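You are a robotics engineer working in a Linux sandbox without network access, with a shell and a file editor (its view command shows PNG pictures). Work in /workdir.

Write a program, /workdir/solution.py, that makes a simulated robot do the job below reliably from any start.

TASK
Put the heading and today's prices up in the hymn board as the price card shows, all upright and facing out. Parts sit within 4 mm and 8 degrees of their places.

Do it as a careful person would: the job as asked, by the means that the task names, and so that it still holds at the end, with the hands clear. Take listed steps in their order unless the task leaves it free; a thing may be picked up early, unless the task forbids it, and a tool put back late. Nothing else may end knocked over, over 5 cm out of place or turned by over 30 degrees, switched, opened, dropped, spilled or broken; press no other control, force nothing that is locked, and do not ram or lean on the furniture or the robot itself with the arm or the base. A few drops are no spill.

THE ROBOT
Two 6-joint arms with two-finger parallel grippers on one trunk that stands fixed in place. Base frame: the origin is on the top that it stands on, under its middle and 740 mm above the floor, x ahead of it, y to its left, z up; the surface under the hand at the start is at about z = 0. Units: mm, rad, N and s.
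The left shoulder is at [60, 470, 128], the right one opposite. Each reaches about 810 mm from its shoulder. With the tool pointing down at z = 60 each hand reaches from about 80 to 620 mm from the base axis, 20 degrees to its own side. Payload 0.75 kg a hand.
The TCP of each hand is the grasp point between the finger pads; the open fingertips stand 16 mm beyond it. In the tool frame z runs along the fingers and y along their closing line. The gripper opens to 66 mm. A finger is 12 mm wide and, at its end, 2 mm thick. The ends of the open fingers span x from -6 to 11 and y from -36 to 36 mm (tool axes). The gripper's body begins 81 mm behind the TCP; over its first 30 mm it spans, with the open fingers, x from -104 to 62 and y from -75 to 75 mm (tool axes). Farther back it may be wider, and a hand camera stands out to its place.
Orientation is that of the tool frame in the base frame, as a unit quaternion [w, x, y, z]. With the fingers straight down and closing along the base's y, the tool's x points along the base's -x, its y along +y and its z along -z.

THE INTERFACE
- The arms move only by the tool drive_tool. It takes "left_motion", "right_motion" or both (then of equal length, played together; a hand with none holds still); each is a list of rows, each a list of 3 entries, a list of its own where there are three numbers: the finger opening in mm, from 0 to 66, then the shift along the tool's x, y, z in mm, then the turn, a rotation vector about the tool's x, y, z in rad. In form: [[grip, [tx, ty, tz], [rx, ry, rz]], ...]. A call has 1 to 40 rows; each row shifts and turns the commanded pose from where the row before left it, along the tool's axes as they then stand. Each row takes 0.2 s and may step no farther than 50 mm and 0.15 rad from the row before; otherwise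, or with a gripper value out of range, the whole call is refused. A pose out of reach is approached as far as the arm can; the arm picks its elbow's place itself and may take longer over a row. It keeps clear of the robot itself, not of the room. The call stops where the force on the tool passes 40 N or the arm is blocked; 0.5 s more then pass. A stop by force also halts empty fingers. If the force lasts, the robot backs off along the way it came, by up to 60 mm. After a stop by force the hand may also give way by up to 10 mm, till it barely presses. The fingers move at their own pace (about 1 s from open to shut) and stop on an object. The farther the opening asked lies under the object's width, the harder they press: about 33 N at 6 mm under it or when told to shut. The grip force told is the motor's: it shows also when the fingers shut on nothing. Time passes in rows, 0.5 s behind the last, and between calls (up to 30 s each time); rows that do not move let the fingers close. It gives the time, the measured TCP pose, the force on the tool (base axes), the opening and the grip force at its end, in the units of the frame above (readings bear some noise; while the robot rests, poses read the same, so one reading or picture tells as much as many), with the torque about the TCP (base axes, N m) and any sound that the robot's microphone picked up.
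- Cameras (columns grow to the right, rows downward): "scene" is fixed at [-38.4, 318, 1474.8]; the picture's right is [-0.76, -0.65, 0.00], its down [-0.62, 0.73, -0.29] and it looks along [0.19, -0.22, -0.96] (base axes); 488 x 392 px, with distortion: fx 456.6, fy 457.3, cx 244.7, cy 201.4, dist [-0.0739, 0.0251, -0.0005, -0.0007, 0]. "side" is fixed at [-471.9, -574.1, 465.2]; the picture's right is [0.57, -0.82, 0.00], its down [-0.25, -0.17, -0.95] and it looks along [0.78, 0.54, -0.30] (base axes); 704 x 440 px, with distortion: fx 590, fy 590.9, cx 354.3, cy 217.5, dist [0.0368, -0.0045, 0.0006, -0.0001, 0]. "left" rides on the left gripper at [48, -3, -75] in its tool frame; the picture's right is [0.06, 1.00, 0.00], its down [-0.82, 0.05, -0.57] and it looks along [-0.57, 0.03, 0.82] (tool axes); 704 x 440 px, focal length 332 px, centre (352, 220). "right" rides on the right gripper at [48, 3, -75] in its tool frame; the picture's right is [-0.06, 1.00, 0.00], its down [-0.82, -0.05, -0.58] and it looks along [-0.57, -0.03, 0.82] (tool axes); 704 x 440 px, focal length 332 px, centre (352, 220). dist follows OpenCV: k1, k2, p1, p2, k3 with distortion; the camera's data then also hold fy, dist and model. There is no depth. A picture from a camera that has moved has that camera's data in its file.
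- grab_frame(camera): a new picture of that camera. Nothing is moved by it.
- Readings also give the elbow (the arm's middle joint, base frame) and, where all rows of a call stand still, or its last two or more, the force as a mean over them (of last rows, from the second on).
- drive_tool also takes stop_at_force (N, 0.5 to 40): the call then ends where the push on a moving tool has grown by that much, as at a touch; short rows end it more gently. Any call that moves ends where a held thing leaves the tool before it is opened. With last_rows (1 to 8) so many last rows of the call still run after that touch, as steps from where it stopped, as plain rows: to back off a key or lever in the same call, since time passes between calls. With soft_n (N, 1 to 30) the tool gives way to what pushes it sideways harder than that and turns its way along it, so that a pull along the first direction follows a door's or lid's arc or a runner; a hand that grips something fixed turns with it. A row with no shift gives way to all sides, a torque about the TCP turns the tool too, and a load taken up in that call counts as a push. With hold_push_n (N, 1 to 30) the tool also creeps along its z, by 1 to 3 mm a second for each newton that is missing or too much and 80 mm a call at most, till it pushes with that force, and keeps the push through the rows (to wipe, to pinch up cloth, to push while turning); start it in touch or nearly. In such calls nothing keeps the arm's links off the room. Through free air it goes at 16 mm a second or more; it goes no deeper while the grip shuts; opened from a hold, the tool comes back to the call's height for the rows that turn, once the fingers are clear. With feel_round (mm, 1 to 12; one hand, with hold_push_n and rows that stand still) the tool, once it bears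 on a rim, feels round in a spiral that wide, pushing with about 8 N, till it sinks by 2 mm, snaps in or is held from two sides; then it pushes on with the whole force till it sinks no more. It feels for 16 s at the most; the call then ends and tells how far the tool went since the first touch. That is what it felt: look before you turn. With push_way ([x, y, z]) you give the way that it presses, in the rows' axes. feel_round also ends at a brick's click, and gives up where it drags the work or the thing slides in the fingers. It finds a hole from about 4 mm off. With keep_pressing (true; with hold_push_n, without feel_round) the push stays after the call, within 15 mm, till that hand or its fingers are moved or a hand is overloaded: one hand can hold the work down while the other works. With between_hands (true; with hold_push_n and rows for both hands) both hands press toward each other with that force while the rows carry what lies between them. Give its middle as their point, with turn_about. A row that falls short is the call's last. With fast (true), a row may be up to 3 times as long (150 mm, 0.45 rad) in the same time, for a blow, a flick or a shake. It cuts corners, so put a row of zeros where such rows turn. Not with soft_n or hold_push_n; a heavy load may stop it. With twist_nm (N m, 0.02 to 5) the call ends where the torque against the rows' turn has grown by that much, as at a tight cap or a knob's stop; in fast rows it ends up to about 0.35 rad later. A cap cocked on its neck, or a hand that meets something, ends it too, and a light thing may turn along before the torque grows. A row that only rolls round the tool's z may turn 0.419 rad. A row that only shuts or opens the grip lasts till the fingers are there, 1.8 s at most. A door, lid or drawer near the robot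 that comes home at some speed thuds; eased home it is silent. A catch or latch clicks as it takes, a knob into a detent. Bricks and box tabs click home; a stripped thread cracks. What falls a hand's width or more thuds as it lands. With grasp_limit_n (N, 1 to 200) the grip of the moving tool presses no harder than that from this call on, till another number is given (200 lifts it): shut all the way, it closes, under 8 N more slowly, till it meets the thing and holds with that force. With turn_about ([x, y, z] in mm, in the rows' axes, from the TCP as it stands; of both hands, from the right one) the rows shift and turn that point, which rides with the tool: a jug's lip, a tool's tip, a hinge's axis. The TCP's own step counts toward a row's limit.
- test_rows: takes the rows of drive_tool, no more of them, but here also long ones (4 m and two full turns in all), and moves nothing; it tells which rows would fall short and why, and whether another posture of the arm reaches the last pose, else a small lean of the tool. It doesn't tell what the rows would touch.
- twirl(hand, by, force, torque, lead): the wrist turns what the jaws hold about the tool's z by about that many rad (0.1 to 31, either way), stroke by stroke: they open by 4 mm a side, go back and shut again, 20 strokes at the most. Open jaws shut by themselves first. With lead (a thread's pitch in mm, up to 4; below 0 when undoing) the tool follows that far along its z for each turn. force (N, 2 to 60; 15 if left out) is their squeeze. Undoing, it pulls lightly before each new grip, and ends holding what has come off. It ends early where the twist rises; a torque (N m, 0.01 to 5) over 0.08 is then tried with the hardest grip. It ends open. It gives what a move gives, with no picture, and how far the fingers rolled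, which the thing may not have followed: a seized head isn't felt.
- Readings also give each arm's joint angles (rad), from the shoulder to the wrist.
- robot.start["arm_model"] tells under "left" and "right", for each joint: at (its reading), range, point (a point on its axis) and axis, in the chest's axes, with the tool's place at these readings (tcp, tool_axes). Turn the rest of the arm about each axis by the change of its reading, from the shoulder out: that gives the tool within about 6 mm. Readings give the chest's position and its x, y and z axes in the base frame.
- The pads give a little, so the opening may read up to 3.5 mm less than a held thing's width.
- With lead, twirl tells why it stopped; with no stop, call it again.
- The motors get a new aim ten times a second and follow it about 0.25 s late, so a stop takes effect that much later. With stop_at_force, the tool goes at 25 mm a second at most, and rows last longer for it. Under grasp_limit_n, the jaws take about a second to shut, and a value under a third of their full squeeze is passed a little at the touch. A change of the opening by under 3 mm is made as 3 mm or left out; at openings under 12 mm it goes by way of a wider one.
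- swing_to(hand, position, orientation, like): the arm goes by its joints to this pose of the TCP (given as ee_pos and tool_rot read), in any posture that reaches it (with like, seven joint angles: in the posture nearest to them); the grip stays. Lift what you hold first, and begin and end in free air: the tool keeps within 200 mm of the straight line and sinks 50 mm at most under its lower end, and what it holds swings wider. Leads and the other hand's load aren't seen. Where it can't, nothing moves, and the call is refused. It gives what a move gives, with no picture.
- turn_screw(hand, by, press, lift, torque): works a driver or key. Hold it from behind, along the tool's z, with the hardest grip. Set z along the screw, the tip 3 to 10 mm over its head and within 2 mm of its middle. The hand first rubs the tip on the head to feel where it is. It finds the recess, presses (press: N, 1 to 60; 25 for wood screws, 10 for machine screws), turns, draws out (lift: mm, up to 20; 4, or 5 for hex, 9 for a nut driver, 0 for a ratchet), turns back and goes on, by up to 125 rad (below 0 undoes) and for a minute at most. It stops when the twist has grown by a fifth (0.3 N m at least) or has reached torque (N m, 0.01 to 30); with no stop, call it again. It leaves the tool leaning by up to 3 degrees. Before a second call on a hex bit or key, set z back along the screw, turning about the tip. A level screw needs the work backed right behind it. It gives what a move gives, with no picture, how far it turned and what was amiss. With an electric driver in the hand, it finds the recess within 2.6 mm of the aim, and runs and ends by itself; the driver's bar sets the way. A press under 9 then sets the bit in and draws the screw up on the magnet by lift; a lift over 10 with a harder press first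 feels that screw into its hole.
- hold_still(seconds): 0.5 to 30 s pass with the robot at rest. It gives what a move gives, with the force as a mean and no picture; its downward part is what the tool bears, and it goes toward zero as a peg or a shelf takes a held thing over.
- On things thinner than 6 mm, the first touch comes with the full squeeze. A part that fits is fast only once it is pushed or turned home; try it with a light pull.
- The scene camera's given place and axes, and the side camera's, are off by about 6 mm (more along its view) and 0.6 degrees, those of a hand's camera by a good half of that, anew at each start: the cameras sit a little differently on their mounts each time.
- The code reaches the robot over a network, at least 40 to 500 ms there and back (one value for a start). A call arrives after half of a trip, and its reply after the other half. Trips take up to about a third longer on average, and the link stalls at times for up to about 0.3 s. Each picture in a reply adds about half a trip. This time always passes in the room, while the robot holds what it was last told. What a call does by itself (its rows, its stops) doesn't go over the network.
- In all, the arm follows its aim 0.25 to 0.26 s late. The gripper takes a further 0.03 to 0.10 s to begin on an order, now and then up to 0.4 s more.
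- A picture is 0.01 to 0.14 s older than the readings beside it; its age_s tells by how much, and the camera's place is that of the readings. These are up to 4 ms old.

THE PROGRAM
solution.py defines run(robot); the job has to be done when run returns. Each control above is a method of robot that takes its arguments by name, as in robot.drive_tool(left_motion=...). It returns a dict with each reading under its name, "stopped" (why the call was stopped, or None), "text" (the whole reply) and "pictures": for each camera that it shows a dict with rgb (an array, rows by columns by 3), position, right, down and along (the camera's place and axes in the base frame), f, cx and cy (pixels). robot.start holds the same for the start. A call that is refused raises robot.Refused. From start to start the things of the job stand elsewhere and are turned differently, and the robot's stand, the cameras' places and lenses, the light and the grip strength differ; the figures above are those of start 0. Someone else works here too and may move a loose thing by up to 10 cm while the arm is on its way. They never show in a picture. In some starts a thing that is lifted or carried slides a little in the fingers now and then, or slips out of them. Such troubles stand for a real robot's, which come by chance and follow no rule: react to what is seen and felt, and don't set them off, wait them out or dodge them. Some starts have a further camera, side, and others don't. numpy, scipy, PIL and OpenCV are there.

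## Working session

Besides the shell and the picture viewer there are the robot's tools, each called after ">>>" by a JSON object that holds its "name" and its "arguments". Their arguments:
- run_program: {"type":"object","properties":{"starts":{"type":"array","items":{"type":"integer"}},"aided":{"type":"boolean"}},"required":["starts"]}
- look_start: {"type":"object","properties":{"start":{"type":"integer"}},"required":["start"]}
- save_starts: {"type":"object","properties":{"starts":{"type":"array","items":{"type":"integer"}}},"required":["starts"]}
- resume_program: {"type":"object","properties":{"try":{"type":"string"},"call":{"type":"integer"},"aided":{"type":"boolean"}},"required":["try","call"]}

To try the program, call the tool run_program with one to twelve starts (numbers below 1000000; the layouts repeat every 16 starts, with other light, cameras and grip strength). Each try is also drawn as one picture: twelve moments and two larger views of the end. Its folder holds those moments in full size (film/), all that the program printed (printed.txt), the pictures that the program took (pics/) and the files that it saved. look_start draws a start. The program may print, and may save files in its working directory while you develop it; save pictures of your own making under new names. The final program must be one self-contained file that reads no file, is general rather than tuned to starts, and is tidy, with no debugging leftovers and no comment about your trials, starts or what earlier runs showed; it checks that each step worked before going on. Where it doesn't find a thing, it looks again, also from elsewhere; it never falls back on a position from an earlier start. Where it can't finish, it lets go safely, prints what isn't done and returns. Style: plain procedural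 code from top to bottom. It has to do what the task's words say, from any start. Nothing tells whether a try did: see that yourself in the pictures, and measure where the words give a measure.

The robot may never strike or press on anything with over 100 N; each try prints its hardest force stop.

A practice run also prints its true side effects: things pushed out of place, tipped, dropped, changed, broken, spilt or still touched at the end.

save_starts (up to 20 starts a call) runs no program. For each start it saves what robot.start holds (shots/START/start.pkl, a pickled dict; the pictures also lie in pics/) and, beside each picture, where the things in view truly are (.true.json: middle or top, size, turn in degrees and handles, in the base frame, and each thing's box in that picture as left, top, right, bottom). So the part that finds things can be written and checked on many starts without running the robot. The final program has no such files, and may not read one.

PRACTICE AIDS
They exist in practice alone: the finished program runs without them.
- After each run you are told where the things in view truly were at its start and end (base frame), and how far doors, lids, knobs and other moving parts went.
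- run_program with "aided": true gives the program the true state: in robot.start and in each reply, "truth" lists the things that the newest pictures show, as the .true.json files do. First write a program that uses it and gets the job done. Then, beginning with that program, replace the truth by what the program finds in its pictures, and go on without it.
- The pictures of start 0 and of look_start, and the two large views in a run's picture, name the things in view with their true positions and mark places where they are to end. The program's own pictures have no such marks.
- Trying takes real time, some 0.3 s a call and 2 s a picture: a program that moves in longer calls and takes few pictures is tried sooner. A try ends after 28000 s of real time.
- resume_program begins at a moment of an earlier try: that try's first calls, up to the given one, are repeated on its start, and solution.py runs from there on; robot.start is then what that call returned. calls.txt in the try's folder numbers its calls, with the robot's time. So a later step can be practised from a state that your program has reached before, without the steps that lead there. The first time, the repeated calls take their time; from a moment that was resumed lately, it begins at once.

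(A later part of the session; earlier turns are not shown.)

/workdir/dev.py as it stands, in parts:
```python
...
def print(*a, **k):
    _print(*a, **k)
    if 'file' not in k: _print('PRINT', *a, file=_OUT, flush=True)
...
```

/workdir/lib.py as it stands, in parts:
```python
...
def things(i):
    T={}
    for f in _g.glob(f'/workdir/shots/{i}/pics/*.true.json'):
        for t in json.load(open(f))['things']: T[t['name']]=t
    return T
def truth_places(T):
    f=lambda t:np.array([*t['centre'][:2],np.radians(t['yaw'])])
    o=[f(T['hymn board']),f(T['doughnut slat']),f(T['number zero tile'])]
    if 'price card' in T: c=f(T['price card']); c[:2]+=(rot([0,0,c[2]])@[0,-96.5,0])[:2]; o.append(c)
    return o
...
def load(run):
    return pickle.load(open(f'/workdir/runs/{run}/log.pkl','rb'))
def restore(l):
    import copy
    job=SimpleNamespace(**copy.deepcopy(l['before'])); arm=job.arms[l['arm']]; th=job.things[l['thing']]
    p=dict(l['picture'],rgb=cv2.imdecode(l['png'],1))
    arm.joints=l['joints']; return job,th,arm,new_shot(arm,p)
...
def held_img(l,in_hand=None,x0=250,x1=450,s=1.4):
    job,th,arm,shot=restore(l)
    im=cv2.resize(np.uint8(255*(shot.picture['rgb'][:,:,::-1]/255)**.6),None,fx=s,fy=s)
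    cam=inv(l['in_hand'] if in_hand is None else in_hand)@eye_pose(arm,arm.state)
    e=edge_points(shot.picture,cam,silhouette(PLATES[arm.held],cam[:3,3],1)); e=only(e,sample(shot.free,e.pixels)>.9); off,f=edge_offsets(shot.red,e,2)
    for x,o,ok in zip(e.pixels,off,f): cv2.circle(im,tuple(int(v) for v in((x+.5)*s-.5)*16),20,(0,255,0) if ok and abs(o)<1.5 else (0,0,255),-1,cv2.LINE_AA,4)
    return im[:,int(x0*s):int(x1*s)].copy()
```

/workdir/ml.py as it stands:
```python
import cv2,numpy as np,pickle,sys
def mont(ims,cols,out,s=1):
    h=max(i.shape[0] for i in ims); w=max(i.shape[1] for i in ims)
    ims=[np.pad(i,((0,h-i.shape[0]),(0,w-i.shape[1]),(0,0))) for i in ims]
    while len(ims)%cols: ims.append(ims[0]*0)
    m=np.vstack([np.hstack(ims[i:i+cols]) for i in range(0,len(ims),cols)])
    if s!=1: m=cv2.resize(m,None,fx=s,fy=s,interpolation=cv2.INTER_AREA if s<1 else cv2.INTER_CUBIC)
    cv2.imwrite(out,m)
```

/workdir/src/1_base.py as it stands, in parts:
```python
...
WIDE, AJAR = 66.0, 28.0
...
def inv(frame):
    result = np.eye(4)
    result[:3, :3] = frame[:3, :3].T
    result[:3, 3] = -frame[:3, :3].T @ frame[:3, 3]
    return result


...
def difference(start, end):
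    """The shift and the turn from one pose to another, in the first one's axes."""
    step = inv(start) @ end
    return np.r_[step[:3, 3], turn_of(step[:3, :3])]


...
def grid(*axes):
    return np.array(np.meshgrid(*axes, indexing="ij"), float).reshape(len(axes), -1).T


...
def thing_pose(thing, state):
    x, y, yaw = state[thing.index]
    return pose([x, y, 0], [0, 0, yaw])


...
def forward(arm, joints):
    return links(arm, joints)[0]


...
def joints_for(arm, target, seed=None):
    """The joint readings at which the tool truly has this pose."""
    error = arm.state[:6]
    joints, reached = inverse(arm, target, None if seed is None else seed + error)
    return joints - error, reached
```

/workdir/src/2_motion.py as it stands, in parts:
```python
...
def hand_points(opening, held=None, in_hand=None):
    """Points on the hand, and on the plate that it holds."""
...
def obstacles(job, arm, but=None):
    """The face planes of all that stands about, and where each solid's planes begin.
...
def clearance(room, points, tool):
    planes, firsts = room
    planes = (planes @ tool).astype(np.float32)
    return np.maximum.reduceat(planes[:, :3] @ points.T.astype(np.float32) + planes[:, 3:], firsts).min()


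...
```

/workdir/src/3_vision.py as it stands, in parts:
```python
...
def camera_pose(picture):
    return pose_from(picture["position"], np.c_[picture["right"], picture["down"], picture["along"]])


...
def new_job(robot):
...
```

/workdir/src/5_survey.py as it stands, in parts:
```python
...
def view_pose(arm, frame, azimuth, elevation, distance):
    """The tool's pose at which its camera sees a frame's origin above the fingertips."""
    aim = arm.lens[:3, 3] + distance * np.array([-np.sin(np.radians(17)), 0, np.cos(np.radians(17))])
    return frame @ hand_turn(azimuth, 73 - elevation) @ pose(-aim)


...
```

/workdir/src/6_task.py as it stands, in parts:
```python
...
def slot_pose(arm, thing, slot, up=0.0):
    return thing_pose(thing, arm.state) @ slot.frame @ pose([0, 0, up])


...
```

View /workdir/v/m.png

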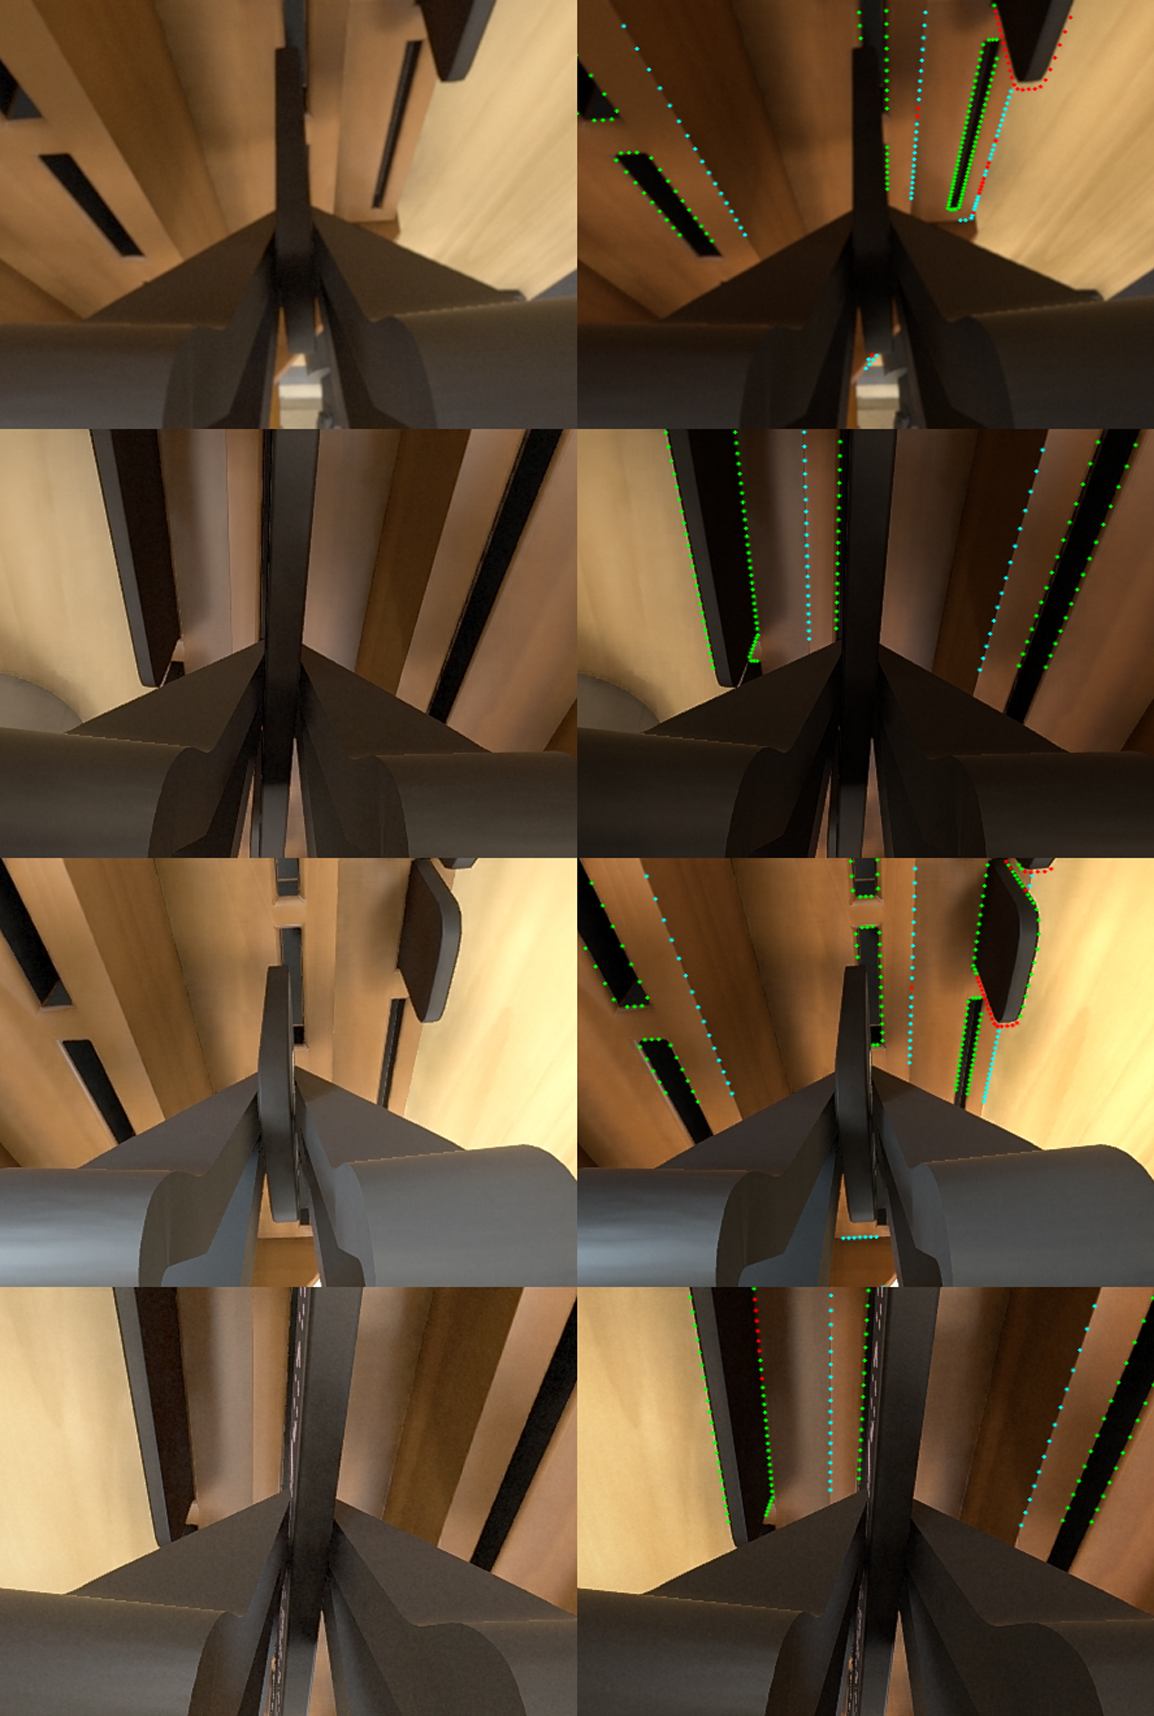

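```bash
cd /workdir && cat > t_v.py <<'E'
from lib import *
ims=[]
for run,ks in (('011_start7',[13,25,37,71]),('011_start6',[13,25,37,64])):
    L=load(run)
    for k in ks:
        job,th,arm,shot=restore(L[k]); arm.state=L[k]['state']
        if not arm.held: print('no',k); continue
        print(run,k,'cam turn',np.degrees(arm.state[6:9]),'eye-lens',arm.eye[:3,3]-arm.lens[:3,3],'in_hand',arm.in_hand[:3,3],np.degrees(arm.in_hand[1,[0,2]]))
        l=dict(L[k],in_hand=arm.in_hand); l['before']['arms'][l['arm']].state=arm.state
        im=held_img(l,x0=315,x1=390,s=4)
        ims.append(im[:1100])
mont(ims,8,'v/m.png',.8)
E
python t_v.py
```

```text
011_start7 13 cam turn [-0.17 -0.41  0.04] eye-lens [ 2.79 -2.67 -1.95] in_hand [ 4.1   0.04 51.47] [-0.02 -0.04]
011_start7 25 cam turn [-0.15 -0.43  0.03] eye-lens [ 2.79 -2.67 -1.95] in_hand [17.62  0.02 47.8 ] [-0.03 -0.04]
011_start7 37 cam turn [-0.15 -0.42  0.03] eye-lens [ 2.79 -2.67 -1.95] in_hand [25.09 -0.04 45.8 ] [0.01 0.  ]
011_start7 71 cam turn [-0.36  0.01  0.03] eye-lens [ 5.12  2.08 -2.67] in_hand [ 0.39 -0.2  49.96] [ 0.06 -0.04]
011_start6 13 cam turn [ 0.28  0.23 -0.07] eye-lens [ 5.58  1.12 -7.39] in_hand [-0.29 -0.14 51.48] [-0.05  0.1 ]
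011_start6 25 cam turn [ 0.3   0.22 -0.08] eye-lens [ 5.58  1.12 -7.39] in_hand [ 3.22 -0.15 49.57] [-0.03  0.09]
011_start6 37 cam turn [ 0.29  0.22 -0.08] eye-lens [ 5.58  1.12 -7.39] in_hand [22.13 -0.17 47.65] [-0.06  0.11]
011_start6 64 cam turn [-0.03  0.15  0.02] eye-lens [-0.85 -4.1   4.7 ] in_hand [-1.7  -0.23 52.25] [0.16 0.  ]
```

View /workdir/v/m.png

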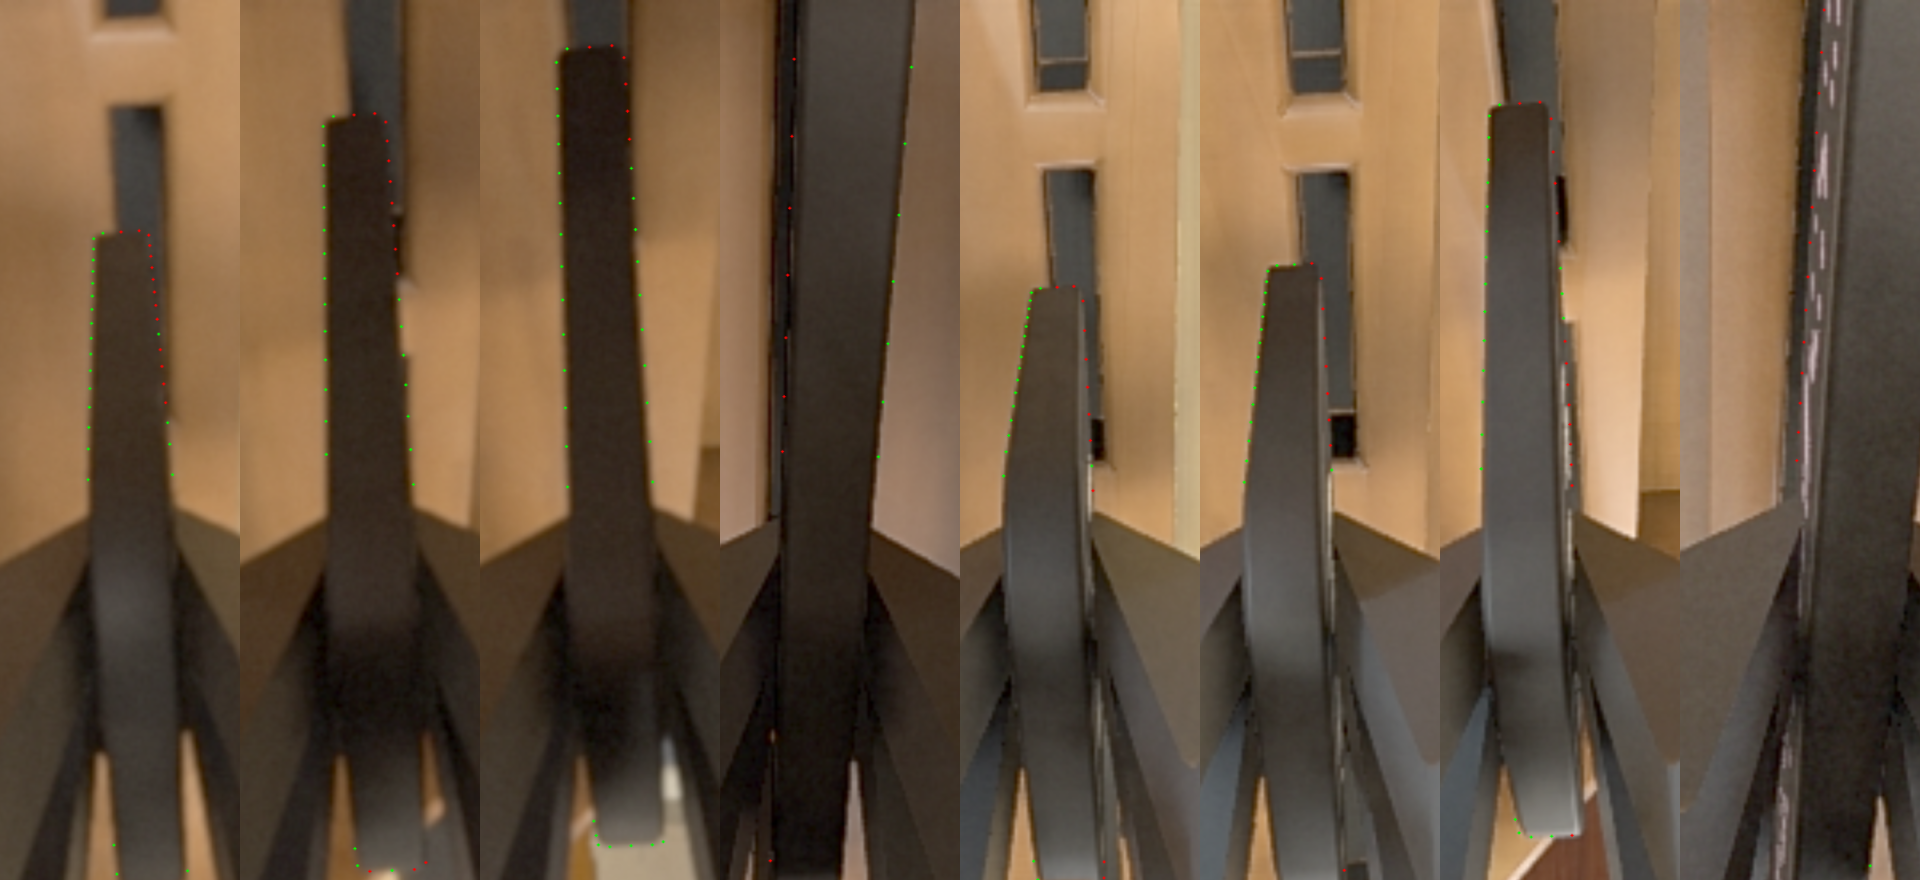

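```bash
cd /workdir && cat > t_h.py <<'E'
from lib import *
import os
def rows(run):
    L=[l for l in load(run) if l['thing']>=0]
    A=[];B=[]
    for p,l in zip(L,L[1:]):
        if p['thing']!=l['thing'] or p['arm']!=l['arm'] or not(p['ok'] and l['ok']): continue
        job=SimpleNamespace(**l['before']); arm=job.arms[l['arm']]; th=job.things[l['thing']]
        pa=p['before']['arms'][p['arm']]
        if np.linalg.norm(l['joints']-p['joints'])>0.35 or (pa.held is None)!=(arm.held is None): continue
        if arm.held is None: continue
        f=lambda s:inv(thing_pose(th,s))@forward(arm,l['joints']+s[:6])
        d=difference(f(arm.state),f(l['state']))
        J=np.array([difference(forward(arm,l['joints']),forward(arm,l['joints']+1e-4*u))/1e-4 for u in np.eye(6)]).T
        W=np.array([1,2,.7,100,100,100])
        A.append(W[:,None]*J*(arm.way-pa.way)/1000); B.append(W*d)
    return A,B
AA=[];BB=[]
for run in sorted(os.listdir('runs')):
    if run[:3] not in('010','011'): continue
    try: A,B=rows(run)
    except Exception as e: print(run,e); continue
    if len(A)<3: continue
    AA+=A;BB+=B
    A=np.concatenate(A);B=np.concatenate(B); h=np.linalg.solve(A.T@A+.05*np.eye(6),A.T@B)
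    print(run,len(B)//6,h,B.reshape(-1,6).std(0),(B-A@h).reshape(-1,6).std(0))
A=np.concatenate(AA);B=np.concatenate(BB); h=np.linalg.lstsq(A,B,rcond=None)[0]
print(len(B)//6,h,np.sqrt((B.reshape(-1,6)**2).mean(0)),np.sqrt(((B-A@h).reshape(-1,6)**2).mean(0)))
E
python t_h.py; sed -n '/track#24/,/NOTE down/p' runs/011_start7/dev.txt | cut -c1-170
```

```text
011_start3 9 [ 0.07  0.   -0.09 -0.15 -0.04  0.04] [0.14 0.65 0.27 0.14 0.07 0.05] [0.13 0.63 0.27 0.13 0.07 0.05]
011_start4 13 [ 0.36 -0.37  0.05 -0.9   0.46 -0.03] [0.19 0.95 0.27 0.11 0.08 0.07] [0.22 0.66 0.17 0.11 0.07 0.08]
011_start5 39 [ 0.14 -0.03  0.1  -0.2   0.53  0.08] [0.21 0.49 0.26 0.1  0.06 0.08] [0.19 0.33 0.26 0.11 0.06 0.08]
011_start6 10 [ 0.28  0.    0.31 -0.38  0.82  0.25] [0.16 0.92 0.17 0.12 0.05 0.05] [0.22 0.49 0.2  0.09 0.04 0.06]
011_start7 25 [ 0.16 -0.42  0.02 -0.64  0.19  0.04] [0.2  0.78 0.33 0.11 0.08 0.07] [0.16 0.59 0.27 0.12 0.08 0.09]
011_start8 10 [ 0.24 -0.21 -0.22 -0.67 -0.12  0.12] [0.18 0.71 0.26 0.09 0.06 0.06] [0.17 0.39 0.24 0.1  0.08 0.08]
106 [ 0.14 -0.09  0.1  -0.53  0.47  0.04] [0.21 0.74 0.29 0.11 0.08 0.07] [0.22 0.55 0.27 0.11 0.08 0.08]
  track#24 right hymn board 0 True share 0.99 n 229 sur 0.9 at [ 76.6 -44.7 186.7] jump [ 0.   0.8 -0.9] [ 0.2 -0.1 -0.1]
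    HELD number nine tile true-est [ 0.1 -0.1  2.2] yaw 0 tilt 0
    drive right 4 miss mm [ 1.  -0.5  1.5] mrad [-4.  -2.7  0.3  7.1  1.5 -6.6] way [-1  1  1  1 -1 -1] F [0.1 0.1 2.7] op 4.8 call 103
  track#25 right hymn board 0 True share 0.99 n 199 sur 1.2 at [ 29.4 -22.4 147.5] jump [-0.1 -0.2  0.2] [0.1 0.  0. ]
    HELD number nine tile true-est [ 0.9 -0.1  2.2] yaw -0 tilt 10
    drive right 1 miss mm [ 1.6 -0.9  0.5] mrad [-3.2 -4.8  7.2  0.7 -7.  -1.4] way [ 1  1  1 -1 -1  1] F [0.8 1.6 2.4] op 4.8 call 105
    drive right 1 miss mm [-1.  -0.8  0.2] mrad [ 0.4 -3.6  5.4  4.2 -1.7 -3.9] way [ 1  1  1  1 -1 -1] F [-0.2  1.3  2.8] op 4.8 call 106
    drive right 1 miss mm [-0.3 -0.7 -2.4] mrad [ 1.3  4.8 -2.6 -4.6  7.3 -2.4] way [ 1  1 -1 -1  1  1] F [-1.7 -8.  -1.3] op 4.8 call 107
    drive right 1 miss mm [-0.2 -0.1  1.5] mrad [ 0.6 -3.3  0.9 -0.5 -0.7 -1.2] way [-1 -1  1  1 -1  1] F [ 1.9  8.7 -0.5] op 4.8 call 108
    drive right 7 miss mm [0.6 0.2 6.9] mrad [ -0.3 -10.3  -4.5  -3.4   4.6   2.1] way [-1  1  1  1 -1 -1] F [-0.6 -1.4  7.2] op 4.8 call 109
   NOTE corner [-5.5  0.9 -0.1] [-4.8  0.9  7.5] F [ 1.3 -0.8  7.2]
    drive right 5 miss mm [-1.7  1.8  5.7] mrad [ 3.7 -6.  -7.  -0.   2.7  1.9] way [-1 -1  1  1 -1 -1] F [ 1.2  7.5 -1. ] op 4.8 call 110
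   NOTE end [-0.4 -1.3 -1.3] [ 0.3 -1.5  6.4] F [-7.3  2.2 -1. ]
    drive right 24 miss mm [-1.8  1.1  2.6] mrad [  2.6 -10.1  11.5   4.  -17.3  -4.9] way [ 1  1 -1 -1  1  1] F [-1.5 -7.5 -0.8] op 4.8 call 111
   NOTE upright [-0.1 -1.3 -5.6] [-0.1 -1.5 -4.9] F [ 7.2 -2.5 -0.8]
    drive right 5 miss mm [-1.6  0.2  0.9] mrad [ 3.2 -0.4 -2.6 -1.   3.9  2.1] way [-1  1 -1 -1  1  1] F [-2.9 -9.3 -0.7] op 4.8 call 112
   NOTE down [ -0.4  -1.6 -14.1] [ -0.4  -1.7 -14.1] F [ 8.8 -4.1 -0.7]
```

```bash
cd /workdir && cat > t_h.py <<'E'
from lib import *
for run in ('011_start7','011_start6','011_start8'):
    L=[l for l in load(run) if l['thing']>=0]
    print(run)
    D={0:[],1:[]}
    for k,l in enumerate(L):
        arm=l['before']['arms'][l['arm']]
        d=difference(arm.read,camera_pose(l['picture'])@inv(arm.lens))
        d2=difference(arm.read,forward(arm,l['joints']))
        if np.abs(d[:3]).max()<8: D[l['arm']].append(np.r_[d[:3],1000*d[3:]])
        if run[-1]=='7' and k<26: print(k,l['arm'],l['thing'],arm.held,d[:3],1000*d[3:],d2[:3])
    for a in D: print(a,np.mean(D[a],0),np.std(D[a],0))
E
python t_h.py
```

```text
011_start7
0 1 0 None [-63.78 -29.18  -0.19] [ -99.18  272.82 -239.56] [-63.78 -29.18  -0.19]
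1 1 0 None [-52.39  34.24  -1.98] [141.62 227.34 319.67] [-52.38  34.24  -1.98]
2 1 0 None [ 0.64 -1.53 -0.04] [ 0.05 -1.65  1.01] [ 0.64 -1.53 -0.04]
3 1 3 None [ 0.32 -0.62  0.28] [1.85 0.15 1.08] [ 0.32 -0.62  0.28]
4 1 3 None [ 0.28 -0.68  0.31] [ 0.55  0.05 -0.23] [ 0.28 -0.68  0.31]
5 1 3 None [-0.01 -0.3   0.47] [ 1.25 -0.   -0.54] [-0.01 -0.3   0.47]
6 1 2 None [ 0.46 -0.25  0.3 ] [ 0.29 -0.17  0.6 ] [ 0.46 -0.25  0.3 ]
7 1 2 None [ 0.31 -0.03  0.05] [0.99 0.56 0.38] [ 0.31 -0.03  0.05]
8 1 2 None [0.42 0.01 0.03] [0.9  0.1  0.22] [0.42 0.01 0.03]
9 1 2 None [-0.14 -1.36  0.03] [ 1.41 -1.63  0.22] [-0.14 -1.36  0.03]
10 1 2 None [ 0.17 -1.29  0.08] [ 0.33 -2.42  0.77] [ 0.17 -1.29  0.08]
11 1 0 tile [ 0.33 -1.55 -0.  ] [ 2.05 -1.03  0.41] [ 0.33 -1.55 -0.  ]
12 1 0 tile [ 0.59 -1.58 -0.03] [ 1.46 -1.09  1.78] [ 0.6  -1.58 -0.03]
13 1 0 None [ 0.07 -1.53 -0.09] [ 0.81 -0.06  0.19] [ 0.07 -1.53 -0.09]
14 1 2 None [ 0.03 -1.28  0.29] [ 1.26 -2.73 -0.91] [ 0.03 -1.28  0.29]
15 1 2 None [ 0.15 -1.59  0.  ] [ 0.9  -1.45  1.18] [ 0.16 -1.59  0.  ]
16 1 0 tile [ 0.59 -1.76 -0.07] [ 1.   -1.04  0.11] [ 0.59 -1.75 -0.07]
17 1 0 tile [ 0.57 -1.61  0.26] [ 1.67 -0.7   1.16] [ 0.58 -1.6   0.26]
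18 1 0 None [ 0.47 -1.46 -0.09] [ 2.6  -2.39  2.  ] [ 0.47 -1.46 -0.09]
19 1 2 None [-0.15 -1.36  0.01] [ 2.39 -1.85  0.49] [-0.14 -1.36  0.01]
20 1 2 None [ 0.15 -1.61  0.01] [ 2.23 -0.55  0.3 ] [ 0.15 -1.6   0.01]
21 1 0 tile [ 0.47 -1.38  0.01] [ 2.04 -1.41 -0.28] [ 0.48 -1.38  0.01]
22 1 0 tile [ 0.49 -1.72  0.01] [ 1.18 -1.51 -0.62] [ 0.49 -1.72  0.01]
23 1 0 None [ 0.46 -1.36 -0.21] [ 0.85 -0.79 -1.32] [ 0.46 -1.36 -0.21]
24 1 2 None [ 0.09 -1.18  0.12] [ 1.83 -0.7   0.25] [ 0.09 -1.18  0.12]
25 1 2 None [ 0.04 -1.44 -0.05] [ 0.81 -2.09 -0.03] [ 0.05 -1.44 -0.05]
0 [ 0.74  1.26  0.11  0.85  1.36 -0.22] [0.17 0.52 0.21 0.98 0.9  0.77]
1 [ 0.38 -1.25  0.09  1.33 -1.22  0.2 ] [0.27 0.46 0.18 0.71 0.87 0.83]
011_start6
0 [ 1.21  0.01  0.25 -1.08 -1.98  1.15] [0.53 0.23 0.35 0.96 1.1  0.66]
1 [-0.27 -0.55  0.45 -1.93  1.33  1.2 ] [0.38 0.33 0.24 1.28 0.9  1.2 ]
011_start8
0 [-0.9   1.09  0.29 -0.37 -0.68 -0.52] [0.33 0.48 0.34 0.86 0.82 0.78]
1 [ 0.74 -0.24  0.19  0.27  1.35  0.72] [0.37 0.24 0.19 0.96 0.99 0.92]
```

```bash
cd /workdir && cp -r src src_v2 && cat > t_w.py <<'E'
from lib import *
V=sorted(grid([30,40,50,60,70],[25,35,45,55],[270,310,350]).tolist(),key=lambda v:v[2]/np.cos(np.radians(v[0]))**.7/np.cos(np.radians(v[1]))**.7)
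for i in range(16):
    st=pickle.load(open(f'shots/{i}/start.pkl','rb'))
    job=new_job(SimpleNamespace(start=st)); P=truth_places(things(i))
    for th,p in zip(job.things,P):
        th.scene_place=p
        for arm in job.arms: arm.state[th.index]=p; arm.seen.add(th.name)
    out=[]
    for arm,ks in zip(job.arms,((1,2,4,7,8),(0,3,6,9))):
        room,pts=obstacles(job,arm),hand_points(WIDE)
        for k in ks:
            fr=slot_pose(arm,job.board,job.board.slots[k],55)
            for v in V:
                t=view_pose(arm,fr,-arm.side*v[0],v[1],v[2])
                if joints_for(arm,t)[1] and clearance(room,pts,t)>25: out.append('%d/%d/%d'%tuple(v)); break
            else: out.append('-')
    print(i,P[0][:2].astype(int),*out)
E
python t_w.py
```

```text
0 [247  48] 30/25/270 50/25/270 30/25/270 30/25/270 30/25/270 30/55/270 40/35/270 30/35/270 30/25/270
1 [253 -49] 30/55/270 30/55/270 30/35/270 30/25/270 30/25/270 30/55/270 30/35/270 30/25/270 30/25/270
2 [264  45] 30/25/270 50/25/270 30/25/270 30/25/270 30/25/270 40/45/270 30/35/270 30/25/270 30/25/270
3 [338  60] 30/25/270 30/35/270 30/25/270 30/25/270 30/25/270 30/35/270 30/25/270 30/25/270 30/25/270
4 [325  55] 30/35/270 30/35/270 30/25/270 30/25/270 30/25/270 40/35/270 30/25/270 30/25/270 30/25/270
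5 [243  95] 30/25/270 30/25/270 30/25/270 30/25/270 30/25/270 50/45/270 50/35/270 40/25/270 30/25/270
6 [286  38] 40/25/270 30/45/270 30/25/270 30/25/270 30/25/270 30/45/270 30/35/270 30/25/270 30/25/270
7 [188 108] 30/25/270 40/25/270 30/25/270 30/25/270 30/35/270 50/55/270 40/45/270 30/35/270 30/25/270
8 [309 -59] 40/35/270 40/35/270 30/25/270 30/25/270 30/25/270 30/35/270 30/25/270 30/25/270 30/25/270
9 [258  55] 30/25/270 40/25/270 30/25/270 30/25/270 30/25/270 40/45/270 40/35/270 30/35/270 30/25/270
10 [283 -64] 30/45/270 30/45/270 30/35/270 30/25/270 30/25/270 40/25/270 30/25/270 30/25/270 30/25/270
11 [330  52] 30/35/270 40/35/270 30/25/270 30/25/270 30/25/270 30/35/270 30/25/270 30/25/270 30/25/270
12 [282 -44] 30/45/270 30/45/270 30/35/270 30/25/270 30/25/270 40/25/270 30/25/270 30/25/270 30/25/270
13 [282  50] 30/25/270 40/25/270 30/25/270 30/25/270 30/25/270 30/45/270 30/35/270 30/25/270 30/25/270
14 [249  -3] 50/25/270 30/55/270 30/35/270 30/25/270 30/25/270 30/55/270 40/35/270 30/25/270 30/25/270
15 [297  59] 40/25/270 30/45/270 30/25/270 30/25/270 30/25/270 40/35/270 30/35/270 30/25/270 30/25/270
```

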